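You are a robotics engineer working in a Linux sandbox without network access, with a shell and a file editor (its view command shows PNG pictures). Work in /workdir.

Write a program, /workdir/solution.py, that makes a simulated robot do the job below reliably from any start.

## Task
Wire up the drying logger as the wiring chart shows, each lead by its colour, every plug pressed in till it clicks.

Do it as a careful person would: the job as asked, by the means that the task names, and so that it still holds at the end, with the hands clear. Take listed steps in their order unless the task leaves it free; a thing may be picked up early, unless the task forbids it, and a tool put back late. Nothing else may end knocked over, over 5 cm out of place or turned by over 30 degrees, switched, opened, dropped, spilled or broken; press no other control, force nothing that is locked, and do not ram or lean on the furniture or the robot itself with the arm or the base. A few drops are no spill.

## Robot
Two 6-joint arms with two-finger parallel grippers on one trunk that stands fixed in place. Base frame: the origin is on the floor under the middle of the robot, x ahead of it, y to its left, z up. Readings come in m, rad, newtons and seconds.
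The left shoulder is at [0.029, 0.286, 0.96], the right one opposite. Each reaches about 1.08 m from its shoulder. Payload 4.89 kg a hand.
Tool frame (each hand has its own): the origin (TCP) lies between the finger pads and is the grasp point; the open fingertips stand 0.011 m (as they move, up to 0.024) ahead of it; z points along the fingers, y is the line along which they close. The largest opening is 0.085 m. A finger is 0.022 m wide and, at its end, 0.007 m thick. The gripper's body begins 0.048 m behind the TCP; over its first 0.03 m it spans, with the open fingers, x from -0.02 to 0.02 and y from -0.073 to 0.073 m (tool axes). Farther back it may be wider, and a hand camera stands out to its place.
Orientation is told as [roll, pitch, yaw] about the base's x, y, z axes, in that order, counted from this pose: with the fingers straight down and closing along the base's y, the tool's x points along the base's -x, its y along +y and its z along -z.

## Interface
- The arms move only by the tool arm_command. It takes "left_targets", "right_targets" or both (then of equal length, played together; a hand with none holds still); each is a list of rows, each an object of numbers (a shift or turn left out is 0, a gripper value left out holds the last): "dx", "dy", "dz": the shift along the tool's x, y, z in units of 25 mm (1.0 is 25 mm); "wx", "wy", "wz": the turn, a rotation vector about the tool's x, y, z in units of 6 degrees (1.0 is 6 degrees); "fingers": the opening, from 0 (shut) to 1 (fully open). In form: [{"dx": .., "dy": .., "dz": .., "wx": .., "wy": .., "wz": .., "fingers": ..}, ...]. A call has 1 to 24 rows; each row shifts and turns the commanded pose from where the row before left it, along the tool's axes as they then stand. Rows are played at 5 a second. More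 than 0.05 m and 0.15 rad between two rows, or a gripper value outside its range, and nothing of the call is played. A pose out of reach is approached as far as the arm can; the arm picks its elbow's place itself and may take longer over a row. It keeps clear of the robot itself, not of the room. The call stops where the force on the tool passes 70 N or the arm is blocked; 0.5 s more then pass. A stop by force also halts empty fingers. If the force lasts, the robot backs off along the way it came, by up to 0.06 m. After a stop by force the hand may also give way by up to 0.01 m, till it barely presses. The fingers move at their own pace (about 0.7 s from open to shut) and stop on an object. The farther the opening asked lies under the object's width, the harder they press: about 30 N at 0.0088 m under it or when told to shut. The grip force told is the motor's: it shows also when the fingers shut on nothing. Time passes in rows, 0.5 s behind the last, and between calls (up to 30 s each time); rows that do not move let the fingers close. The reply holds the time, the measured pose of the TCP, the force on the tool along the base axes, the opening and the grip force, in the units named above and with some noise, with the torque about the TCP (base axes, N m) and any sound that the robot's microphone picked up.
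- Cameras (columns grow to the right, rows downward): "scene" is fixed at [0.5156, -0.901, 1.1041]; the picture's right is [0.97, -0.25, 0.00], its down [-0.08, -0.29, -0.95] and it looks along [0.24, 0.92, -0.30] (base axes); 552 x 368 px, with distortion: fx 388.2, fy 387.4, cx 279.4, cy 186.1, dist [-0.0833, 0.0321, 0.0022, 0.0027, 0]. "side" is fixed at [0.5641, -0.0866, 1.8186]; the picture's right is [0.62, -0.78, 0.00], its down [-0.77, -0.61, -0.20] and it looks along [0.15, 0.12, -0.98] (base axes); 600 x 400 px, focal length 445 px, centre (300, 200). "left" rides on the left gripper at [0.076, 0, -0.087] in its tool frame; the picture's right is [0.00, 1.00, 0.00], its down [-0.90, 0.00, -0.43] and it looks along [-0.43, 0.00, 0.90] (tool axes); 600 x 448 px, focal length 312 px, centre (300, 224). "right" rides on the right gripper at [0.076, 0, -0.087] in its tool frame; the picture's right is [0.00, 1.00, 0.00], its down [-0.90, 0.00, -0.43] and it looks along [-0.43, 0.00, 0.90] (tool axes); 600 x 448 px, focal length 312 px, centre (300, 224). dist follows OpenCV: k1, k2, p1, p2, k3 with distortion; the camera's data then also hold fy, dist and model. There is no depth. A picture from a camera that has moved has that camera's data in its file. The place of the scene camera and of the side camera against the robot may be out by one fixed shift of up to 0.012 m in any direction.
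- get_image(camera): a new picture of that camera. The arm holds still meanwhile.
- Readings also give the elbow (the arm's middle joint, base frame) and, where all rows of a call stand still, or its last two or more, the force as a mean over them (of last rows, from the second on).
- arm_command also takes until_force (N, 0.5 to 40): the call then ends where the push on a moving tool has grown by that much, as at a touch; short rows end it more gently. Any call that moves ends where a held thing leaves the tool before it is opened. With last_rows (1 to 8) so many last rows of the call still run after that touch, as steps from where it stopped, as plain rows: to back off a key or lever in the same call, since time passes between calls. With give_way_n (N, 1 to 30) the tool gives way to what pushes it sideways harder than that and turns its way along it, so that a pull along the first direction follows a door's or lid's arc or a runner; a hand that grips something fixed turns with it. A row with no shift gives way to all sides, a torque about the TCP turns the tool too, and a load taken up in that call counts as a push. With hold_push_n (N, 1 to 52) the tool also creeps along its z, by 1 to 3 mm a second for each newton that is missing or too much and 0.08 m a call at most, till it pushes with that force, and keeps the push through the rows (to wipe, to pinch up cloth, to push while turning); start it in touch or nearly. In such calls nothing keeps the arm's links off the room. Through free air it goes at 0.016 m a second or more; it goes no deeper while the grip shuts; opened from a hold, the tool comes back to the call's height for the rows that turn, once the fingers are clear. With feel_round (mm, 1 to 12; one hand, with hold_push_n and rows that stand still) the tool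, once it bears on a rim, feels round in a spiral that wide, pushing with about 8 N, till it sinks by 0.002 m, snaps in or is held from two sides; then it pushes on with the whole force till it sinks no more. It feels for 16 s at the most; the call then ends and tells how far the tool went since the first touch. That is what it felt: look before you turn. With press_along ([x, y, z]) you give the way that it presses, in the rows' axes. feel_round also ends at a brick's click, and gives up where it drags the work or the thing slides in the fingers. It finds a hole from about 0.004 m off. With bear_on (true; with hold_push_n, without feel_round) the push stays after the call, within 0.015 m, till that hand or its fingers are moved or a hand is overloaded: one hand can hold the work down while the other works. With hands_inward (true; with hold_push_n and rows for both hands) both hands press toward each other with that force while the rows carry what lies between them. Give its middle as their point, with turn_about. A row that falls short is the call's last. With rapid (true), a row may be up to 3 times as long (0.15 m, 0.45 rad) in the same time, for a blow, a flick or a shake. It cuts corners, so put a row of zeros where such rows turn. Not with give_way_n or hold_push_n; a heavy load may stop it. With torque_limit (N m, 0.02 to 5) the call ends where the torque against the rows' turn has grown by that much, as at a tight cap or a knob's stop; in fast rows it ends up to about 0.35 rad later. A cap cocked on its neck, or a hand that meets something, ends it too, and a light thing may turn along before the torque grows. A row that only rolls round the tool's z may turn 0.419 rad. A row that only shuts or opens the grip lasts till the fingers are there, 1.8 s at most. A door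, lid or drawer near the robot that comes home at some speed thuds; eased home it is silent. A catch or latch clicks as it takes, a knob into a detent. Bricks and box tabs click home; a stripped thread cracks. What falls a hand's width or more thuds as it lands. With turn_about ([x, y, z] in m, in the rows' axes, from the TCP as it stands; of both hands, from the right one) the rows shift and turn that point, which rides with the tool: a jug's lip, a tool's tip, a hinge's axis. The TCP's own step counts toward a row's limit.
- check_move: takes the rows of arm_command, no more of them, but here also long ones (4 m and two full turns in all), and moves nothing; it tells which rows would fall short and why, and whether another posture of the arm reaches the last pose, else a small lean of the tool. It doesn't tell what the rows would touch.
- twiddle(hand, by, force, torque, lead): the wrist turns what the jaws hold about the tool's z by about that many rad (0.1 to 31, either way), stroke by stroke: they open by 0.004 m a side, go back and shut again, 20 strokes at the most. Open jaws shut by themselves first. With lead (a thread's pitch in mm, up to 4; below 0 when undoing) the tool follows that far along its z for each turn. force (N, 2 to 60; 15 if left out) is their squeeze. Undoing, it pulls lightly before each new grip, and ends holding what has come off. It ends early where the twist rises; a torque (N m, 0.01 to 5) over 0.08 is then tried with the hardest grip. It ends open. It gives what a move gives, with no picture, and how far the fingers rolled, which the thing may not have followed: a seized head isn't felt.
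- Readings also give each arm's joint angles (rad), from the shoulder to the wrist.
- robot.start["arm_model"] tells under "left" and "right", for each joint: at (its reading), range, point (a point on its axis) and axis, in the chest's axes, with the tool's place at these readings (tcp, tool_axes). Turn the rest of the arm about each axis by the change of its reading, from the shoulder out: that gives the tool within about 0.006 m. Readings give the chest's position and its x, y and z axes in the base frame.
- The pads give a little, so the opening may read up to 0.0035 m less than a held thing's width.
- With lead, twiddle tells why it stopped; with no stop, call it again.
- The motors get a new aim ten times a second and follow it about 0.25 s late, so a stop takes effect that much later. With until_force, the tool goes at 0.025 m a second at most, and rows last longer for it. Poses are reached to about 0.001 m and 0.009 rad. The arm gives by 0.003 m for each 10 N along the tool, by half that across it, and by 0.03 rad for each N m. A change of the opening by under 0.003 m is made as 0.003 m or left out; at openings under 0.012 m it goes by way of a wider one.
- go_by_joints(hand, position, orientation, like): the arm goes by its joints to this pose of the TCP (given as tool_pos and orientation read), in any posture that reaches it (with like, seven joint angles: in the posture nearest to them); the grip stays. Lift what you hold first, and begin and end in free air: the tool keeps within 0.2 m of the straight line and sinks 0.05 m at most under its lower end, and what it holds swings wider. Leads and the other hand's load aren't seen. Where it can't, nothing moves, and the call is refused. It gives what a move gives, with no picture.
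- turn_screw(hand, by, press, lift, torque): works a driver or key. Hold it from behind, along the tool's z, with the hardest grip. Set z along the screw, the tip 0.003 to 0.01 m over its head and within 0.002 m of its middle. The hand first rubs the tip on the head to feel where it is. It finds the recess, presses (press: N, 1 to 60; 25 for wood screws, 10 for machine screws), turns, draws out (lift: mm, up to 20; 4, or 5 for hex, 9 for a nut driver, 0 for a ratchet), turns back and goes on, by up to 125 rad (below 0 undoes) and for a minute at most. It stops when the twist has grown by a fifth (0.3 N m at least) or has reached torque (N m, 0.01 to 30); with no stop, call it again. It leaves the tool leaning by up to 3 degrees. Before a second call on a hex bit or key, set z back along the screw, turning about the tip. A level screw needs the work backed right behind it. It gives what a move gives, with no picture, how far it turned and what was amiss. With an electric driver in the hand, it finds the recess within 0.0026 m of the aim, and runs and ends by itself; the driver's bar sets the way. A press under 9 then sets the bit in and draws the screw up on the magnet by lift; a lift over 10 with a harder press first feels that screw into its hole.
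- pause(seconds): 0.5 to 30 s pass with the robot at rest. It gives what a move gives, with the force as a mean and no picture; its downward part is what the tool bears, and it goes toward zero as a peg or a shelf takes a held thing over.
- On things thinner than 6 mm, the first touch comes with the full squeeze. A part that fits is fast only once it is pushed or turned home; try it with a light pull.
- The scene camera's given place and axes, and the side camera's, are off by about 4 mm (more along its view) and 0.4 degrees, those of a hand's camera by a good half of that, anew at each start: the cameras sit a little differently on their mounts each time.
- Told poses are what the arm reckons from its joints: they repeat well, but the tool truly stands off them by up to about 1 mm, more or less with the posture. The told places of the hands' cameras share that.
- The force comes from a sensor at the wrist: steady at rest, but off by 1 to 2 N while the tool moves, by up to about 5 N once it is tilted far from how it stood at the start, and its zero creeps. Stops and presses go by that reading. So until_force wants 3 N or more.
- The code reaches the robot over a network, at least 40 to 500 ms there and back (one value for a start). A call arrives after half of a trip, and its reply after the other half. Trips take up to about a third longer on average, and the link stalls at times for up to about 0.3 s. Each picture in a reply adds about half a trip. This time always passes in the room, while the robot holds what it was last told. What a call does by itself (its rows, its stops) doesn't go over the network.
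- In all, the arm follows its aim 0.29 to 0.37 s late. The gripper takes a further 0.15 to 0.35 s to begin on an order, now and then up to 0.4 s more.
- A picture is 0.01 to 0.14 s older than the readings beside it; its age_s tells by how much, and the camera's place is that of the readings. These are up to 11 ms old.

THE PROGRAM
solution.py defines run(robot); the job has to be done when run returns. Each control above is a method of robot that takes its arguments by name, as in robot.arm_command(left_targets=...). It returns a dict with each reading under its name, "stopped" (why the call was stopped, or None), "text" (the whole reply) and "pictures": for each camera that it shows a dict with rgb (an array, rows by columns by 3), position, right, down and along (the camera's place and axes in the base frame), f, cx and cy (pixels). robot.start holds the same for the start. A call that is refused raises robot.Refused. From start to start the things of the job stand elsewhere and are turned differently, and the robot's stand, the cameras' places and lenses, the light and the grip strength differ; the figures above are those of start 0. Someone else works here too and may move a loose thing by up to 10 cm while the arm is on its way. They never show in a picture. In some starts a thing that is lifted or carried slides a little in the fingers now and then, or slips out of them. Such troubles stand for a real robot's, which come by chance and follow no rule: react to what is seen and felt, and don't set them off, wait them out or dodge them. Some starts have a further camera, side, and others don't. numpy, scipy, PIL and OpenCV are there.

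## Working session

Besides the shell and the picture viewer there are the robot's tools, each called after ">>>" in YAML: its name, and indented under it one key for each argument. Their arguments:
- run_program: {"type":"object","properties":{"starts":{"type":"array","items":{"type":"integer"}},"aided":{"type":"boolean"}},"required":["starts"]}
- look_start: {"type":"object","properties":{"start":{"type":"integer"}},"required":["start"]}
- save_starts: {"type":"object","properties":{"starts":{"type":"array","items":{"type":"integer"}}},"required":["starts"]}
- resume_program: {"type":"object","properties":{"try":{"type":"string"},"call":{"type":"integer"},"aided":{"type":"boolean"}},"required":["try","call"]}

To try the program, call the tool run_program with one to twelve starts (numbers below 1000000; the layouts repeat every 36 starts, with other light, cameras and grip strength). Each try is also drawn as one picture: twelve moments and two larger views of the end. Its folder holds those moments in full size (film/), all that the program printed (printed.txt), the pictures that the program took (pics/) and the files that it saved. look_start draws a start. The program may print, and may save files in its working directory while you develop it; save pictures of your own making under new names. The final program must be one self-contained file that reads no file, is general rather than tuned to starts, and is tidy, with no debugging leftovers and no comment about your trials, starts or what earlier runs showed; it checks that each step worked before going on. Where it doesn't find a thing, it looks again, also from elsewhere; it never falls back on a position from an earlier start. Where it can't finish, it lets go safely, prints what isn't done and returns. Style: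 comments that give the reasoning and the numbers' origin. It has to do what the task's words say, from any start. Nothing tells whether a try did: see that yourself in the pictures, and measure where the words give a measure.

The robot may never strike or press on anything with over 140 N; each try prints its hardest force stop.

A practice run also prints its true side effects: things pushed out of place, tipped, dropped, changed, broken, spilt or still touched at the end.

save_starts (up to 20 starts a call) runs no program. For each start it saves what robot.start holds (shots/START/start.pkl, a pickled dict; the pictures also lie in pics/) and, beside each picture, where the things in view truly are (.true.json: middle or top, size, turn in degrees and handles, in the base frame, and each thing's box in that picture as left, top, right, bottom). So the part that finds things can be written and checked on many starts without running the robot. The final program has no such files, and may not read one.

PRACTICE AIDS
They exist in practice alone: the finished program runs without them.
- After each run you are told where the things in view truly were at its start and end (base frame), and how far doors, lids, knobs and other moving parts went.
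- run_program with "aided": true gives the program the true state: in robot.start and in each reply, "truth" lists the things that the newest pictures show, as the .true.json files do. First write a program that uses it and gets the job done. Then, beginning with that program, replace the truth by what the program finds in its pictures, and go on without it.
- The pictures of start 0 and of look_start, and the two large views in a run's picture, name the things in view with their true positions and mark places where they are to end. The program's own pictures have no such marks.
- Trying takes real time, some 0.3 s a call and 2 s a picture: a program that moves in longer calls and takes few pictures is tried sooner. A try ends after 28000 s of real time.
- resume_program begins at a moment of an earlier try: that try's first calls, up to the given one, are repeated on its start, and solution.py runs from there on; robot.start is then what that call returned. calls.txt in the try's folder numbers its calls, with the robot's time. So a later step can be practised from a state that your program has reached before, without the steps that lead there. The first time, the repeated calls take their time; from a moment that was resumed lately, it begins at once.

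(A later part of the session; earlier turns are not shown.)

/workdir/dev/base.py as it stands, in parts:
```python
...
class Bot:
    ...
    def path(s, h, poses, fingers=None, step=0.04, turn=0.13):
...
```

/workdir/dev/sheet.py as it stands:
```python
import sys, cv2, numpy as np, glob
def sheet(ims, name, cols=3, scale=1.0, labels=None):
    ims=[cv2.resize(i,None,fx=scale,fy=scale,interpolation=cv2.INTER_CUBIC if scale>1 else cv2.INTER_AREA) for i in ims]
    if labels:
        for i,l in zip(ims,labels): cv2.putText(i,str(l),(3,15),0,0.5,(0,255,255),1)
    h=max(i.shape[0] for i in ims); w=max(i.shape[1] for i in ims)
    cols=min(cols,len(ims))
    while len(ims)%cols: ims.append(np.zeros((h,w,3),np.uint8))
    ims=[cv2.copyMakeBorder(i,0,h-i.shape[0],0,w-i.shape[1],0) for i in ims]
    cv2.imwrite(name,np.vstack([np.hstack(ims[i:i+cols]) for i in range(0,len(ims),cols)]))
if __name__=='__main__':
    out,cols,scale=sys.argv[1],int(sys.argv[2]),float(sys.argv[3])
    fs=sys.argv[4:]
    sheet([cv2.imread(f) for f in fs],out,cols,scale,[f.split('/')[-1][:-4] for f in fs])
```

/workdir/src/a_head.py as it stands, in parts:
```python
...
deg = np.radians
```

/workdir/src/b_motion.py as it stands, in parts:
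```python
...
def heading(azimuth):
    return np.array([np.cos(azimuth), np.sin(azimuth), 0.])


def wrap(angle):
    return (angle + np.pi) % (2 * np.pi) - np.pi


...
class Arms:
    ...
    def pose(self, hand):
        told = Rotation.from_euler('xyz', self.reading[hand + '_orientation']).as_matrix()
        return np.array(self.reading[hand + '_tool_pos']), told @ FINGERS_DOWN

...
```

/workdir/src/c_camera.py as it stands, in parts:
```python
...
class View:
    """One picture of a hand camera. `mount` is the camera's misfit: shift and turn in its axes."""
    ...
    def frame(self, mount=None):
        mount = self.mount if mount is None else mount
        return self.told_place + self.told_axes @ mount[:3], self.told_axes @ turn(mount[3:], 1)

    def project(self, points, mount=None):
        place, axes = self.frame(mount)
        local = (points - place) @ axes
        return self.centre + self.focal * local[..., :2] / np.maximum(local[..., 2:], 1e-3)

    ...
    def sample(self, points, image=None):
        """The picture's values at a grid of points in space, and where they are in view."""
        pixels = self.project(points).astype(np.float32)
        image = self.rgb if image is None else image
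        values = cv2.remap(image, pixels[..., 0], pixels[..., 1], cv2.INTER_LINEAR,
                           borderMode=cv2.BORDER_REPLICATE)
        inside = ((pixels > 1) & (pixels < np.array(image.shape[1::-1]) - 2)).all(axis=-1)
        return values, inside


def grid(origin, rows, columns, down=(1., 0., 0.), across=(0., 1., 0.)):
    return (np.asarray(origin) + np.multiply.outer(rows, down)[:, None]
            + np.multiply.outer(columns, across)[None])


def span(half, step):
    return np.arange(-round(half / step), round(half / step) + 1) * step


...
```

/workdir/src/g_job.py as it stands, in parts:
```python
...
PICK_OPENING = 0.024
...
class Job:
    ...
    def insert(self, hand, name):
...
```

>>> run_program:
  starts: [38,39,46,54,55,60,62,66,70,71]
  aided: true

```text
start 38: the program ran to its end; ended at 39 s after 27 calls; force stops 0; side effects: none; picture: runs/010_start38/film.png
truly, at the start (base frame, m): green lead middle [0.634, 0.134, 0.744]; green plug middle [0.752, 0.149, 0.747], turned -98.0 degrees; green plug middle [0.744, 0.091, 0.746], turned -97.0 degrees; blue lead middle [0.654, 0.268, 0.743]; blue plug middle [0.77, 0.287, 0.746], turned -95.0 degrees; blue plug middle [0.765, 0.231, 0.746], turned -95.0 degrees; white lead middle [0.711, 0.088, 0.743]; white plug middle [0.824, 0.055, 0.746], turned -120.0 degrees; white plug middle [0.796, 0.007, 0.746], turned -120.0 degrees; yellow lead middle [0.615, -0.272, 0.742]; yellow plug middle [0.733, -0.263, 0.746], turned -100.0 degrees; yellow plug middle [0.724, -0.318, 0.746], turned -100.0 degrees; red lead middle [0.614, -0.085, 0.742]; red plug middle [0.731, -0.098, 0.746], turned -110.0 degrees; red plug middle [0.712, -0.15, 0.746], turned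 -110.0 degrees
truly, at the end (base frame, m): green lead middle [0.634, 0.134, 0.744]; green plug middle [0.752, 0.149, 0.747], turned -98.0 degrees; green plug middle [0.744, 0.091, 0.746], turned -97.0 degrees; blue lead middle [0.654, 0.268, 0.743]; blue plug middle [0.77, 0.287, 0.746], turned -95.0 degrees; blue plug middle [0.765, 0.231, 0.746], turned -95.0 degrees; white lead middle [0.711, 0.088, 0.743]; white plug middle [0.824, 0.055, 0.746], turned -120.0 degrees; white plug middle [0.796, 0.007, 0.746], turned -120.0 degrees; yellow lead middle [0.615, -0.272, 0.742]; yellow plug middle [0.733, -0.263, 0.746], turned -100.0 degrees; yellow plug middle [0.724, -0.318, 0.746], turned -100.0 degrees; red lead middle [0.614, -0.085, 0.742]; red plug middle [0.731, -0.098, 0.746], turned -110.0 degrees; red plug middle [0.712, -0.15, 0.746], turned -110.0 degrees

start 39: the program ran to its end; ended at 37 s after 24 calls; force stops 0; side effects: none; picture: runs/010_start39/film.png
truly, at the start (base frame, m): green lead middle [0.626, 0.084, 0.742]; green plug middle [0.733, 0.133, 0.746], turned -79.0 degrees; green plug middle [0.743, 0.079, 0.746], turned -79.0 degrees; blue lead middle [0.679, 0.346, 0.743]; blue plug middle [0.792, 0.377, 0.746], turned -88.0 degrees; blue plug middle [0.794, 0.321, 0.746], turned -88.0 degrees; white lead middle [0.702, 0.109, 0.744]; white plug middle [0.815, 0.134, 0.746], turned -84.0 degrees; white plug middle [0.821, 0.079, 0.746], turned -84.0 degrees; yellow lead middle [0.653, -0.288, 0.743]; yellow plug middle [0.76, -0.238, 0.746], turned -79.0 degrees; yellow plug middle [0.77, -0.293, 0.746], turned -79.0 degrees; red lead middle [0.699, -0.06, 0.743]; red plug middle [0.808, -0.106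, 0.746], turned -127.0 degrees; red plug middle [0.774, -0.151, 0.746], turned -127.0 degrees
truly, at the end (base frame, m): green lead middle [0.626, 0.084, 0.742]; green plug middle [0.733, 0.133, 0.746], turned -79.0 degrees; green plug middle [0.743, 0.079, 0.746], turned -79.0 degrees; blue lead middle [0.679, 0.346, 0.743]; blue plug middle [0.792, 0.377, 0.746], turned -88.0 degrees; blue plug middle [0.794, 0.321, 0.746], turned -88.0 degrees; white lead middle [0.702, 0.109, 0.744]; white plug middle [0.815, 0.134, 0.746], turned -84.0 degrees; white plug middle [0.821, 0.079, 0.746], turned -84.0 degrees; yellow lead middle [0.653, -0.288, 0.743]; yellow plug middle [0.76, -0.238, 0.746], turned -79.0 degrees; yellow plug middle [0.77, -0.293, 0.746], turned -79.0 degrees; red lead middle [0.699, -0.06, 0.743]; red plug middle [0.808, -0.106, 0.746], turned -127.0 degrees; red plug middle [0.774, -0.151, 0.746], turned -127.0 degrees

start 46: the program ran to its end; ended at 42 s after 30 calls; force stops 0; side effects: none; picture: runs/010_start46/film.png
truly, at the start (base frame, m): green lead middle [0.617, 0.141, 0.742]; green plug middle [0.734, 0.142, 0.746], turned -103.0 degrees; green plug middle [0.722, 0.088, 0.746], turned -103.0 degrees; blue lead middle [0.709, 0.327, 0.743]; blue plug middle [0.82, 0.368, 0.746], turned -84.0 degrees; blue plug middle [0.826, 0.312, 0.746], turned -84.0 degrees; white lead middle [0.691, 0.023, 0.743]; white plug middle [0.811, 0.022, 0.746], turned -108.0 degrees; white plug middle [0.793, -0.031, 0.746], turned -108.0 degrees; yellow lead middle [0.7, -0.424, 0.743]; yellow plug middle [0.787, -0.344, 0.746], turned -61.0 degrees; yellow plug middle [0.814, -0.394, 0.746], turned -61.0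 degrees; red lead middle [0.642, -0.143, 0.743]; red plug middle [0.749, -0.094, 0.746], turned -79.0 degrees; red plug middle [0.76, -0.149, 0.746], turned -79.0 degrees
truly, at the end (base frame, m): green lead middle [0.617, 0.141, 0.742]; green plug middle [0.734, 0.142, 0.746], turned -103.0 degrees; green plug middle [0.722, 0.088, 0.746], turned -103.0 degrees; blue lead middle [0.709, 0.327, 0.743]; blue plug middle [0.82, 0.368, 0.746], turned -84.0 degrees; blue plug middle [0.826, 0.312, 0.746], turned -84.0 degrees; white lead middle [0.691, 0.023, 0.743]; white plug middle [0.811, 0.022, 0.746], turned -108.0 degrees; white plug middle [0.793, -0.031, 0.746], turned -108.0 degrees; yellow lead middle [0.7, -0.424, 0.743]; yellow plug middle [0.787, -0.344, 0.746], turned -61.0 degrees; yellow plug middle [0.814, -0.394, 0.746], turned -61.0 degrees; red lead middle [0.642, -0.143, 0.743]; red plug middle [0.749, -0.094, 0.746], turned -79.0 degrees; red plug middle [0.76, -0.149, 0.746], turned -79.0 degrees

start 54: the program ran to its end; ended at 37 s after 30 calls; force stops 0; side effects: none; picture: runs/010_start54/film.png
truly, at the start (base frame, m): green lead middle [0.657, 0.211, 0.743]; green plug middle [0.774, 0.198, 0.746], turned -111.0 degrees; green plug middle [0.755, 0.145, 0.746], turned -110.0 degrees; blue lead middle [0.64, 0.319, 0.744]; blue plug middle [0.764, 0.329, 0.746], turned -97.0 degrees; blue plug middle [0.742, 0.265, 0.747], turned -102.0 degrees; white lead middle [0.662, -0.06, 0.743]; white plug middle [0.75, 0.025, 0.746], turned -60.0 degrees; white plug middle [0.769, -0.028, 0.746], turned -56.0 degrees; yellow lead middle [0.624, -0.289, 0.742]; yellow plug middle [0.742, -0.29, 0.746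], turned -104.0 degrees; yellow plug middle [0.728, -0.344, 0.746], turned -104.0 degrees; red lead middle [0.707, -0.167, 0.744]; red plug middle [0.794, -0.089, 0.746], turned -64.0 degrees; red plug middle [0.822, -0.138, 0.746], turned -64.0 degrees
truly, at the end (base frame, m): green lead middle [0.657, 0.211, 0.743]; green plug middle [0.774, 0.198, 0.746], turned -111.0 degrees; green plug middle [0.755, 0.145, 0.746], turned -110.0 degrees; blue lead middle [0.64, 0.319, 0.744]; blue plug middle [0.764, 0.329, 0.746], turned -97.0 degrees; blue plug middle [0.742, 0.265, 0.747], turned -102.0 degrees; white lead middle [0.662, -0.06, 0.743]; white plug middle [0.75, 0.025, 0.746], turned -60.0 degrees; white plug middle [0.769, -0.028, 0.746], turned -56.0 degrees; yellow lead middle [0.624, -0.289, 0.742]; yellow plug middle [0.742, -0.29, 0.746], turned -104.0 degrees; yellow plug middle [0.728, -0.344, 0.746], turned -104.0 degrees; red lead middle [0.707, -0.167, 0.744]; red plug middle [0.794, -0.089, 0.746], turned -64.0 degrees; red plug middle [0.822, -0.138, 0.746], turned -64.0 degrees

start 55: the program ran to its end; ended at 39 s after 30 calls; force stops 0; side effects: none; picture: runs/010_start55/film.png
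truly, at the start (base frame, m): green lead middle [0.697, 0.145, 0.744]; green plug middle [0.813, 0.162, 0.746], turned -94.0 degrees; green plug middle [0.809, 0.107, 0.747], turned -94.0 degrees; blue lead middle [0.629, 0.345, 0.742]; blue plug middle [0.747, 0.339, 0.746], turned -107.0 degrees; blue plug middle [0.73, 0.286, 0.746], turned -107.0 degrees; white lead middle [0.711, 0.098, 0.743]; white plug middle [0.821, 0.051, 0.746], turned -127.0 degrees; white plug middle [0.783, 0.008, 0.746], turned -124.0 degrees; yellow lead middle [0.683, -0.267, 0.744]; yellow plug middle [0.796, -0.304, 0.746], turned -120.0 degrees; yellow plug middle [0.767, -0.35, 0.746], turned -121.0 degrees; red lead middle [0.646, -0.158, 0.743]; red plug middle [0.735, -0.079, 0.746], turned -61.0 degrees; red plug middle [0.759, -0.13, 0.746], turned -61.0 degrees
truly, at the end (base frame, m): green lead middle [0.697, 0.145, 0.744]; green plug middle [0.813, 0.162, 0.746], turned -94.0 degrees; green plug middle [0.809, 0.107, 0.747], turned -94.0 degrees; blue lead middle [0.629, 0.345, 0.742]; blue plug middle [0.747, 0.339, 0.746], turned -107.0 degrees; blue plug middle [0.73, 0.286, 0.746], turned -107.0 degrees; white lead middle [0.711, 0.098, 0.743]; white plug middle [0.821, 0.051, 0.746], turned -127.0 degrees; white plug middle [0.783, 0.008, 0.746], turned -124.0 degrees; yellow lead middle [0.683, -0.267, 0.744]; yellow plug middle [0.796, -0.304, 0.746], turned -120.0 degrees; yellow plug middle [0.767, -0.35, 0.746], turned -121.0 degrees; red lead middle [0.646, -0.158, 0.743]; red plug middle [0.735, -0.079, 0.746], turned -61.0 degrees; red plug middle [0.759, -0.13, 0.746], turned -61.0 degrees

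start 60: the program ran to its end; ended at 45 s after 30 calls; force stops 0; side effects: none; picture: runs/010_start60/film.png
truly, at the start (base frame, m): green lead middle [0.71, 0.199, 0.743]; green plug middle [0.827, 0.199, 0.746], turned -103.0 degrees; green plug middle [0.814, 0.145, 0.746], turned -103.0 degrees; blue lead middle [0.648, 0.255, 0.744]; blue plug middle [0.747, 0.321, 0.746], turned -70.0 degrees; blue plug middle [0.765, 0.267, 0.747], turned -70.0 degrees; white lead middle [0.659, -0.053, 0.743]; white plug middle [0.774, -0.027, 0.746], turned -91.0 degrees; white plug middle [0.772, -0.083, 0.746], turned -91.0 degrees; yellow lead middle [0.642, -0.343, 0.743]; yellow plug middle [0.742, -0.281, 0.746], turned -72.0 degrees; yellow plug middle [0.759, -0.334, 0.746], turned -72.0 degrees; red lead middle [0.703, -0.229, 0.743]; red plug middle [0.799, -0.162, 0.746], turned -67.0 degrees; red plug middle [0.821, -0.214, 0.746], turned -67.0 degrees
truly, at the end (base frame, m): green lead middle [0.71, 0.199, 0.743]; green plug middle [0.827, 0.199, 0.746], turned -103.0 degrees; green plug middle [0.814, 0.145, 0.746], turned -103.0 degrees; blue lead middle [0.648, 0.255, 0.744]; blue plug middle [0.747, 0.321, 0.746], turned -70.0 degrees; blue plug middle [0.765, 0.267, 0.747], turned -70.0 degrees; white lead middle [0.659, -0.053, 0.743]; white plug middle [0.774, -0.027, 0.746], turned -91.0 degrees; white plug middle [0.772, -0.083, 0.746], turned -91.0 degrees; yellow lead middle [0.642, -0.343, 0.743]; yellow plug middle [0.742, -0.281, 0.746], turned -72.0 degrees; yellow plug middle [0.759, -0.334, 0.746], turned -72.0 degrees; red lead middle [0.703, -0.229, 0.743]; red plug middle [0.799, -0.162, 0.746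], turned -67.0 degrees; red plug middle [0.821, -0.214, 0.746], turned -67.0 degrees

start 62: the program ran to its end; ended at 47 s after 30 calls; force stops 0; side effects: none; picture: runs/010_start62/film.png
truly, at the start (base frame, m): green lead middle [0.677, 0.058, 0.743]; green plug middle [0.77, 0.131, 0.746], turned -66.0 degrees; green plug middle [0.793, 0.08, 0.746], turned -66.0 degrees; blue lead middle [0.701, 0.216, 0.743]; blue plug middle [0.781, 0.303, 0.746], turned -56.0 degrees; blue plug middle [0.812, 0.256, 0.746], turned -56.0 degrees; white lead middle [0.673, -0.059, 0.743]; white plug middle [0.754, 0.026, 0.746], turned -58.0 degrees; white plug middle [0.784, -0.021, 0.746], turned -58.0 degrees; yellow lead middle [0.684, -0.368, 0.743]; yellow plug middle [0.777, -0.312, 0.746], turned -69.0 degrees; yellow plug middle [0.795, -0.328, 0.746], turned -64.0 degrees; red lead middle [0.709, -0.239, 0.743]; red plug middle [0.809, -0.174, 0.746], turned -72.0 degrees; red plug middle [0.825, -0.227, 0.746], turned -71.0 degrees
truly, at the end (base frame, m): green lead middle [0.677, 0.058, 0.743]; green plug middle [0.77, 0.131, 0.746], turned -66.0 degrees; green plug middle [0.793, 0.08, 0.746], turned -66.0 degrees; blue lead middle [0.701, 0.216, 0.743]; blue plug middle [0.781, 0.303, 0.746], turned -56.0 degrees; blue plug middle [0.812, 0.256, 0.746], turned -56.0 degrees; white lead middle [0.673, -0.059, 0.743]; white plug middle [0.754, 0.026, 0.746], turned -58.0 degrees; white plug middle [0.784, -0.021, 0.746], turned -58.0 degrees; yellow lead middle [0.684, -0.368, 0.743]; yellow plug middle [0.777, -0.312, 0.746], turned -69.0 degrees; yellow plug middle [0.795, -0.328, 0.746], turned -64.0 degrees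; red lead middle [0.709, -0.239, 0.743]; red plug middle [0.809, -0.174, 0.746], turned -72.0 degrees; red plug middle [0.825, -0.227, 0.746], turned -71.0 degrees

start 66: the program ran to its end; ended at 48 s after 30 calls; force stops 0; side effects: none; picture: runs/010_start66/film.png
truly, at the start (base frame, m): green lead middle [0.672, 0.204, 0.743]; green plug middle [0.791, 0.185, 0.746], turned -116.0 degrees; green plug middle [0.766, 0.135, 0.746], turned -116.0 degrees; blue lead middle [0.583, 0.318, 0.739]; blue plug middle [0.7, 0.323, 0.746], turned -101.0 degrees; blue plug middle [0.69, 0.27, 0.746], turned -101.0 degrees; white lead middle [0.68, -0.043, 0.743]; white plug middle [0.761, 0.043, 0.746], turned -57.0 degrees; white plug middle [0.791, -0.004, 0.746], turned -57.0 degrees; yellow lead middle [0.596, -0.345, 0.741]; yellow plug middle [0.683, -0.265, 0.746], turned -61.0 degrees; yellow plug middle [0.71, -0.313, 0.746], turned -61.0 degrees; red lead middle [0.678, -0.195, 0.743]; red plug middle [0.773, -0.126, 0.746], turned -67.0 degrees; red plug middle [0.795, -0.177, 0.746], turned -67.0 degrees
truly, at the end (base frame, m): green lead middle [0.672, 0.204, 0.743]; green plug middle [0.791, 0.185, 0.746], turned -116.0 degrees; green plug middle [0.766, 0.135, 0.746], turned -116.0 degrees; blue lead middle [0.583, 0.318, 0.739]; blue plug middle [0.7, 0.323, 0.746], turned -101.0 degrees; blue plug middle [0.69, 0.27, 0.746], turned -101.0 degrees; white lead middle [0.68, -0.043, 0.743]; white plug middle [0.761, 0.043, 0.746], turned -57.0 degrees; white plug middle [0.791, -0.004, 0.746], turned -57.0 degrees; yellow lead middle [0.596, -0.345, 0.741]; yellow plug middle [0.683, -0.265, 0.746], turned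 -61.0 degrees; yellow plug middle [0.71, -0.313, 0.746], turned -61.0 degrees; red lead middle [0.678, -0.195, 0.743]; red plug middle [0.773, -0.126, 0.746], turned -67.0 degrees; red plug middle [0.795, -0.177, 0.746], turned -67.0 degrees

start 70: the program ran to its end; ended at 37 s after 27 calls; force stops 0; side effects: none; picture: runs/010_start70/film.png
truly, at the start (base frame, m): green lead middle [0.642, 0.134, 0.743]; green plug middle [0.74, 0.199, 0.746], turned -70.0 degrees; green plug middle [0.759, 0.147, 0.746], turned -70.0 degrees; blue lead middle [0.604, 0.273, 0.741]; blue plug middle [0.719, 0.296, 0.746], turned -92.0 degrees; blue plug middle [0.717, 0.241, 0.746], turned -92.0 degrees; white lead middle [0.68, -0.059, 0.743]; white plug middle [0.773, 0.013, 0.746], turned -66.0 degrees; white plug middle [0.796, -0.038, 0.746], turned -66.0 degrees; yellow lead middle [0.699, -0.285, 0.743]; yellow plug middle [0.8, -0.224, 0.746], turned -73.0 degrees; yellow plug middle [0.816, -0.277, 0.746], turned -73.0 degrees; red lead middle [0.659, -0.114, 0.744]; red plug middle [0.773, -0.094, 0.747], turned -95.0 degrees; red plug middle [0.775, -0.151, 0.746], turned -92.0 degrees
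truly, at the end (base frame, m): green lead middle [0.642, 0.134, 0.743]; green plug middle [0.74, 0.199, 0.746], turned -70.0 degrees; green plug middle [0.759, 0.147, 0.746], turned -70.0 degrees; blue lead middle [0.604, 0.273, 0.741]; blue plug middle [0.719, 0.296, 0.746], turned -92.0 degrees; blue plug middle [0.717, 0.241, 0.746], turned -92.0 degrees; white lead middle [0.68, -0.059, 0.743]; white plug middle [0.773, 0.013, 0.746], turned -66.0 degrees; white plug middle [0.796, -0.038, 0.746], turned -66.0 degrees; yellow lead middle [0.699, -0.285, 0.743]; yellow plug middle [0.8, -0.224, 0.746], turned -73.0 degrees; yellow plug middle [0.816, -0.277, 0.746], turned -73.0 degrees; red lead middle [0.659, -0.114, 0.744]; red plug middle [0.773, -0.094, 0.747], turned -95.0 degrees; red plug middle [0.775, -0.151, 0.746], turned -92.0 degrees

start 71: the program ran to its end; ended at 49 s after 30 calls; force stops 0; side effects: none; picture: runs/010_start71/film.png
truly, at the start (base frame, m): green lead middle [0.703, 0.14, 0.743]; green plug middle [0.801, 0.204, 0.747], turned -73.0 degrees; green plug middle [0.823, 0.15, 0.746], turned -72.0 degrees; blue lead middle [0.704, 0.21, 0.744]; blue plug middle [0.78, 0.299, 0.746], turned -53.0 degrees; blue plug middle [0.814, 0.255, 0.746], turned -55.0 degrees; white lead middle [0.689, 0.011, 0.743]; white plug middle [0.803, 0.041, 0.746], turned -89.0 degrees; white plug middle [0.804, -0.015, 0.746], turned -89.0 degrees; yellow lead middle [0.679, -0.353, 0.743]; yellow plug middle [0.793, -0.324, 0.746], turned -90.0 degrees; yellow plug middle [0.793, -0.38, 0.746], turned -90.0 degrees; red lead middle [0.658, -0.203, 0.743]; red plug middle [0.74, -0.118, 0.746], turned -57.0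 degrees; red plug middle [0.77, -0.165, 0.746], turned -57.0 degrees
truly, at the end (base frame, m): green lead middle [0.703, 0.14, 0.743]; green plug middle [0.801, 0.204, 0.747], turned -73.0 degrees; green plug middle [0.823, 0.15, 0.746], turned -72.0 degrees; blue lead middle [0.704, 0.21, 0.744]; blue plug middle [0.78, 0.299, 0.746], turned -53.0 degrees; blue plug middle [0.814, 0.255, 0.746], turned -55.0 degrees; white lead middle [0.689, 0.011, 0.743]; white plug middle [0.803, 0.041, 0.746], turned -89.0 degrees; white plug middle [0.804, -0.015, 0.746], turned -89.0 degrees; yellow lead middle [0.679, -0.353, 0.743]; yellow plug middle [0.793, -0.324, 0.746], turned -90.0 degrees; yellow plug middle [0.793, -0.38, 0.746], turned -90.0 degrees; red lead middle [0.658, -0.203, 0.743]; red plug middle [0.74, -0.118, 0.746], turned -57.0 degrees; red plug middle [0.77, -0.165, 0.746], turned -57.0 degrees
```

```bash
cd /workdir && cat > dev/data.py <<'E'
import pickle, glob, sys
sys.path.insert(0,'/workdir/dev')
from sheet import sheet
for f in sorted(glob.glob('/workdir/src/[a-f]*.py')): exec(open(f).read())
np.set_printoptions(precision=4, suppress=True, linewidth=200)
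def load(pattern='/workdir/runs/*/data.pkl'):
    for f in sorted(glob.glob(pattern)):
        b, mount, truth, out = pickle.load(open(f,'rb'))
        yield f.split('/')[-2], b, truth, [(tag, View(h, pic, pose, mount[h]), t) for tag, h, pic, pose, t in out]
def bgr(a): return np.ascontiguousarray(np.clip(a,0,255).astype(np.uint8)[..., ::-1])
E
cat > dev/v1.py <<'E'
from data import *
ims=[];labs=[]
for name,b,truth,vs in load():
    pts=grid([0,0,b[2]+0.005],np.arange(0.87,0.55,-0.001),np.arange(0.45,-0.50,-0.001))
    o=[v for tag,v,t in vs if tag=='over']
    a,_=o[0].sample(pts); c,_=o[1].sample(pts)
    a[:,460:]=c[:,460:]
    ims.append(bgr(a)); labs.append(name)
sheet(ims,'v/a.png',2,1.0,labs)
E
python dev/v1.py
```

```text
(no output)
```

View /workdir/v/a.png

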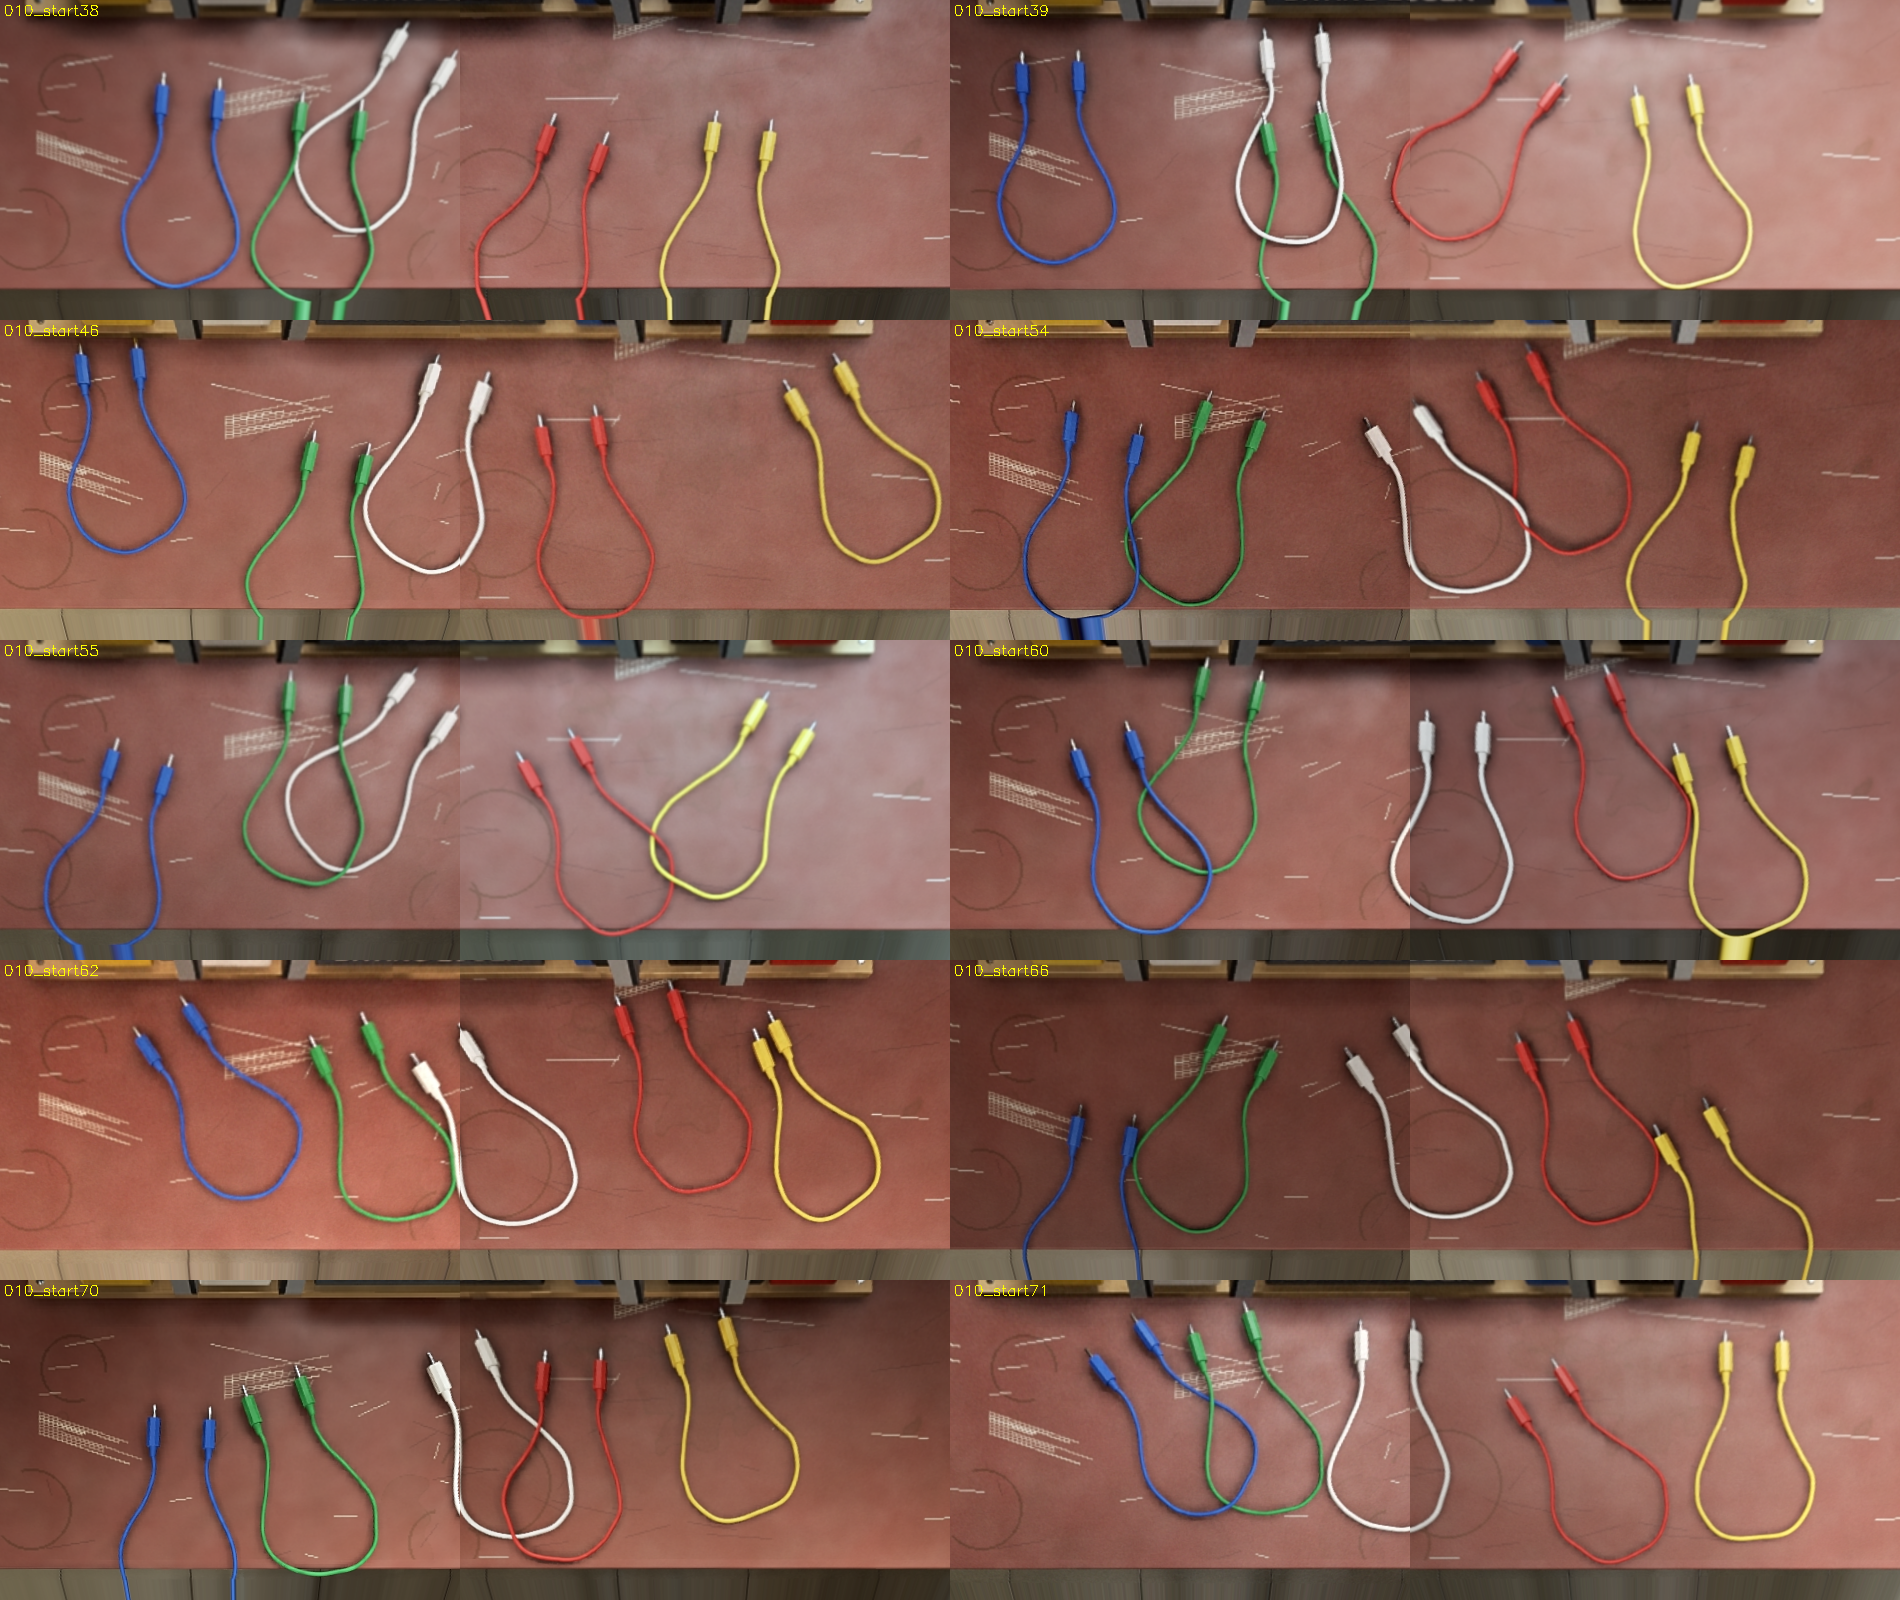

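```bash
cd /workdir && cat > dev/v2.py <<'E'
from data import *
ims=[];labs=[]
for name,b,truth,vs in load():
    o=[v for tag,v,t in vs if tag=='close']
    ims.append(bgr(o[-1].rgb)); labs.append(name)
sheet(ims[:9],'v/a.png',3,0.8,labs)
E
python dev/v2.py
```

```text
(no output)
```

View /workdir/v/a.png

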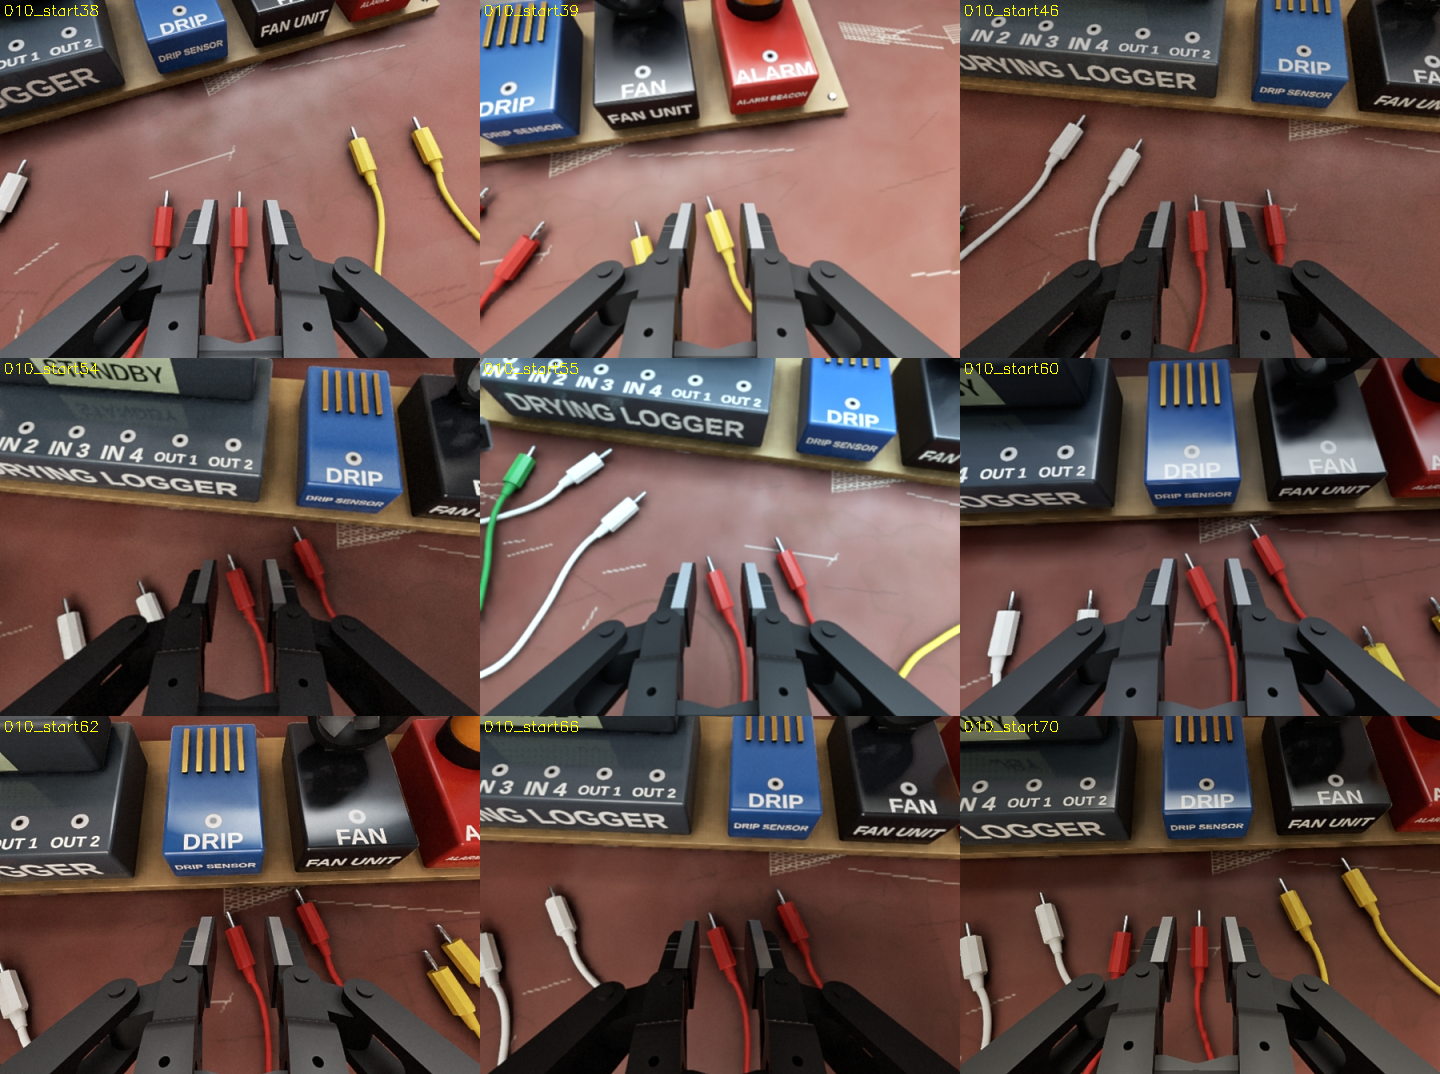

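```bash
cd /workdir && python - <<'E'
s=open('src/c_camera.py').read()
s=s.replace('''        inside = ((pixels > 1) & (pixels < np.array(image.shape[1::-1]) - 2)).all(axis=-1)
        return values, inside
''','''        inside = ((pixels > 1) & (pixels < np.array(image.shape[1::-1]) - 2)).all(axis=-1)
        return values, inside

    def behind_hand(self, points):
        """Where the own gripper hides points; its outline at PICK_OPENING, read off a picture."""
        across, down = np.moveaxis((self.project(points) - self.centre) / self.focal, -1, 0)
        return down > np.interp(np.abs(across), [0.19, 0.27, 0.55, 1.1], [0.04, 0.25, 0.26, 0.78])
''')
open('src/c_camera.py','w').write(s)
E
cat > src/e_leads.py <<'E'


# ---------------------------------------------------------------- the leads on the table

COLOURS = ('blue', 'green', 'white', 'red', 'yellow')
# A plug, measured in pictures: a six-sided body 28 mm long and 13 mm wide that lies with its axis
# 5.6 mm over the table, a 14 mm pin ahead of it and a boot behind. The cord is 5 mm thick.
AXIS_HEIGHT = 0.0056
TIP = 0.028  # from the body's middle
CELL = 0.001


class Plug:
    def __init__(self, colour, centre, azimuth):
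        self.colour, self.centre, self.azimuth = colour, np.array(centre), azimuth

    def points(self, along, across):
        return grid(self.centre, along, across, heading(self.azimuth), heading(self.azimuth + np.pi / 2))


def tints(rgb):
    """How far a colour leans toward each lead's, whatever the brightness; white goes by that."""
    red, green, blue = np.moveaxis(rgb + 10., -1, 0)
    level = (red + green + blue) / 3
    return {'blue': np.maximum(blue - np.maximum(red, green), 0) / level,
            'green': np.maximum(green - np.maximum(red, blue), 0) / level,
            'white': np.log(np.minimum(np.minimum(red, green), blue)),
            'red': (red - np.maximum(green, blue)) / level,
            'yellow': np.maximum(np.minimum(red, green) - blue, 0) / level}


class Table:
    """The table in front of the board from above: for each colour, how it stands out there."""

    def __init__(self, views, board):
        self.corner = board.pose[:3] + [-0.34, -0.62, AXIS_HEIGHT]
        points = grid(self.corner, np.arange(0, 0.34, CELL), np.arange(0, 1.2, CELL))
        before_board = (points - board.pose[:3]) @ heading(board.pose[3]) < -0.037
        nearest = np.full(points.shape[:2], np.inf)
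        self.maps = {colour: np.zeros(nearest.shape, np.float32) for colour in COLOURS}
        for view in views:
            rgb, seen = view.sample(points)
            distance = np.linalg.norm(points - view.frame()[0], axis=-1)
            seen &= before_board & ~view.behind_hand(points) & (distance < 0.6)
            if not seen.any():
                continue
            # A median over 5 cm holds the table's own colour and its glare, but no lead.
            rgb[~seen] = np.median(rgb[seen], axis=0)
            here, ground = tints(rgb), tints(cv2.medianBlur(rgb.astype(np.uint8), 51))
            seen &= distance < nearest
            nearest[seen] = distance[seen]
            for colour in COLOURS:
                self.maps[colour][seen] = np.maximum(here[colour] - ground[colour], 0)[seen]
        self.seen = np.isfinite(nearest)

    def at(self, image, points):
        cells = np.moveaxis((points - self.corner)[..., :2] / CELL, -1, 0)
        return ndimage.map_coordinates(image.astype(np.float32), cells, order=1)

    def plugs(self, colour):
        """The plugs of a colour, the clearest first: blobs too thick for a cord, then their shape."""
        image = self.maps[colour]
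        thick = cv2.morphologyEx(image, cv2.MORPH_OPEN, cv2.getStructuringElement(cv2.MORPH_ELLIPSE, (7, 7)))
        thick = cv2.GaussianBlur(thick, (0, 0), 4)
        found = []
        for _ in range(6):
            cell = np.unravel_index(thick.argmax(), thick.shape)
            if thick[cell] < 0.08:
                break
            plug = Plug(colour, self.corner + np.r_[cell, 0] * CELL, 0)
            self.fit(plug, span(0.008, 0.002), deg(np.arange(0, 360, 10)))
            self.fit(plug, span(0.002, 0.0005), deg(np.arange(-10, 11, 2)))
            cv2.circle(thick, (int(cell[1]), int(cell[0])), 15, 0, -1)
            if all(np.linalg.norm(plug.centre - other.centre) > 0.011 for other in found):
                found.append(plug)
        return sorted(found, key=lambda plug: -plug.score)

    def fit(self, plug, shifts, turns):
        """Moves a plug to where its body and boot are filled and their surroundings are not."""
        def part(along, across):
            return np.array([complex(u, v) for u in along for v in across]) / 1000
        body = [part(np.linspace(1, 13, 5) * u, np.array([1, 3, 5]) * v) for u in (-1, 1) for v in (-1, 1)]
        boot = part([-17, -20, -23, -26], [-1, 1])
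        around = [part(np.linspace(-12, 12, 7), [-10, -8, 8, 10]), part([15, 17, 19], [-5, -3.5, 3.5, 5]),
                  part([-16, -18, -20, -23, -26], [-7, -5.5, 5.5, 7]), part([31, 34], [-2, 0, 2])]
        poses = np.array(list(itertools.product(shifts, shifts, turns))) + np.r_[plug.centre[:2], plug.azimuth]

        def mean(spots):
            places = (poses[:, 0] + 1j * poses[:, 1])[:, None] + np.exp(1j * poses[:, 2:]) * spots
            return self.at(self.maps[plug.colour], np.stack([places.real, places.imag, 0 * places.real], -1)).mean(axis=1)

        inner, outer, tail = np.array([mean(p) for p in body]), np.array([mean(p) for p in around]), mean(boot)
        best = (inner.mean(axis=0) + 0.3 * tail - [0.6, 0.25, 0.2, 0.1] @ outer).argmax()
        plug.centre[:2], plug.azimuth = poses[best, :2], wrap(poses[best, 2])
        plug.level = inner[:, best].mean()
        plug.score = min(inner[:, best].min(), 1.5 * tail[best]) - outer[:3, best].mean()
E
cat > dev/t_plugs.py <<'E'
from data import *
import time
def tp(truth,c): return [(np.array(t['centre'])-0.002*heading(deg(t['yaw']+90)),deg(t['yaw']+90)) for t in truth if t['name']==c+' plug']
class B: pass
errs=[]
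for name,b,truth,vs in load():
    board=B(); board.pose=b
    t0=time.time()
    T=Table([v for tag,v,t in vs if tag=='over'],board)
    line=name[4:]
    for c in COLOURS:
        ps=T.plugs(c); tr=tp(truth,c); line+=' |'+c[0]
        for p in ps[:3]:
            q=min(tr,key=lambda q:np.linalg.norm(q[0]-p.centre)); d=(p.centre-q[0])*1000
            ok=np.linalg.norm(d[:2])<6
            if ok: errs.append((d@heading(q[1]),d@heading(q[1]+np.pi/2),np.degrees(wrap(p.azimuth-q[1]))))
            line+=f' {"" if ok else "x"}{p.score:.2f}/{p.level:.2f}'
    print(line,f'{time.time()-t0:.1f}s')
errs=np.array(errs); print(len(errs),errs.mean(0),errs.std(0),np.abs(errs).max(0))
E
python dev/t_plugs.py
```

```text
start38 |b 0.53/0.65 0.51/0.61 x0.33/0.57 |g 0.35/0.47 0.35/0.50 x0.09/0.21 |w 0.60/0.65 0.57/0.68 x0.36/0.50 |r 0.44/0.58 0.41/0.60 x0.19/0.51 |y 0.28/0.43 0.26/0.43 x0.12/0.41 1.0s
start39 |b 0.67/0.81 0.62/0.75 x0.38/0.72 |g 0.36/0.51 0.29/0.53 x0.05/0.19 |w 0.59/0.73 x0.51/0.81 x0.34/0.45 |r 0.29/0.54 0.18/0.50 x0.14/0.51 |y 0.18/0.32 0.12/0.33 x0.11/0.33 1.0s
start46 |b 0.49/0.61 0.48/0.61 x0.34/0.56 |g 0.46/0.55 0.46/0.57 x0.15/0.45 |w 0.76/0.93 0.71/0.85 x0.07/0.50 |r 0.35/0.48 0.35/0.51 x0.18/0.42 |y 0.33/0.46 0.30/0.45 x0.14/0.43 1.0s
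start54 |b 0.65/0.70 0.64/0.68 x0.29/0.59 |g 0.56/0.61 0.55/0.61 x0.34/0.55 |w 1.03/1.14 0.81/1.03 x0.56/0.97 |r 0.43/0.57 0.40/0.60 x0.22/0.53 |y 0.33/0.52 x0.33/0.54 x0.16/0.51 1.0s
start55 |b 0.55/0.62 0.53/0.62 x0.24/0.56 |g x0.25/0.40 0.24/0.40 x0.04/0.37 |w 0.58/0.65 x0.56/0.66 x0.34/0.49 |r 0.41/0.51 0.36/0.45 x0.16/0.38 |y x0.19/0.38 x0.16/0.26 x0.13/0.36 1.0s
start60 |b 0.54/0.68 0.51/0.66 x0.35/0.59 |g x0.33/0.40 0.32/0.48 x0.19/0.37 |w 0.82/0.94 0.79/0.96 x0.48/0.85 |r 0.43/0.61 x0.41/0.60 x0.20/0.36 |y 0.34/0.54 0.33/0.55 x0.18/0.50 1.0s
start62 |b 0.57/0.64 0.42/0.57 |g 0.58/0.63 0.57/0.64 x0.21/0.30 |w 0.95/1.10 0.91/1.08 x0.43/0.60 |r 0.48/0.60 x0.45/0.55 x0.29/0.54 |y 0.29/0.50 0.29/0.48 x0.14/0.44 1.0s
start66 |b 0.65/0.69 0.64/0.67 x-0.05/0.47 |g 0.56/0.63 0.55/0.62 |w 1.05/1.18 0.90/1.07 x0.35/0.57 |r 0.50/0.65 0.44/0.65 x0.10/0.54 |y 0.34/0.51 0.33/0.51 x0.15/0.45 1.0s
start70 |b 0.70/0.73 0.66/0.71 x0.33/0.64 |g 0.56/0.67 0.53/0.66 x0.04/0.51 |w 1.05/1.18 0.93/1.07 |r 0.47/0.70 0.42/0.75 x0.28/0.60 |y 0.31/0.51 0.31/0.49 x0.13/0.32 1.0s
start71 |b 0.55/0.67 0.32/0.56 x-0.00/0.47 |g 0.44/0.50 0.23/0.45 x0.06/0.41 |w 0.71/0.86 0.49/0.61 x0.34/0.53 |r 0.37/0.51 0.36/0.48 x0.21/0.25 |y 0.19/0.41 x0.18/0.37 0.17/0.39 1.0s
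91 [ 1.5755  0.1167 -0.022 ] [1.9193 1.1019 1.8868] [5.4063 2.9178 5.    ]
```

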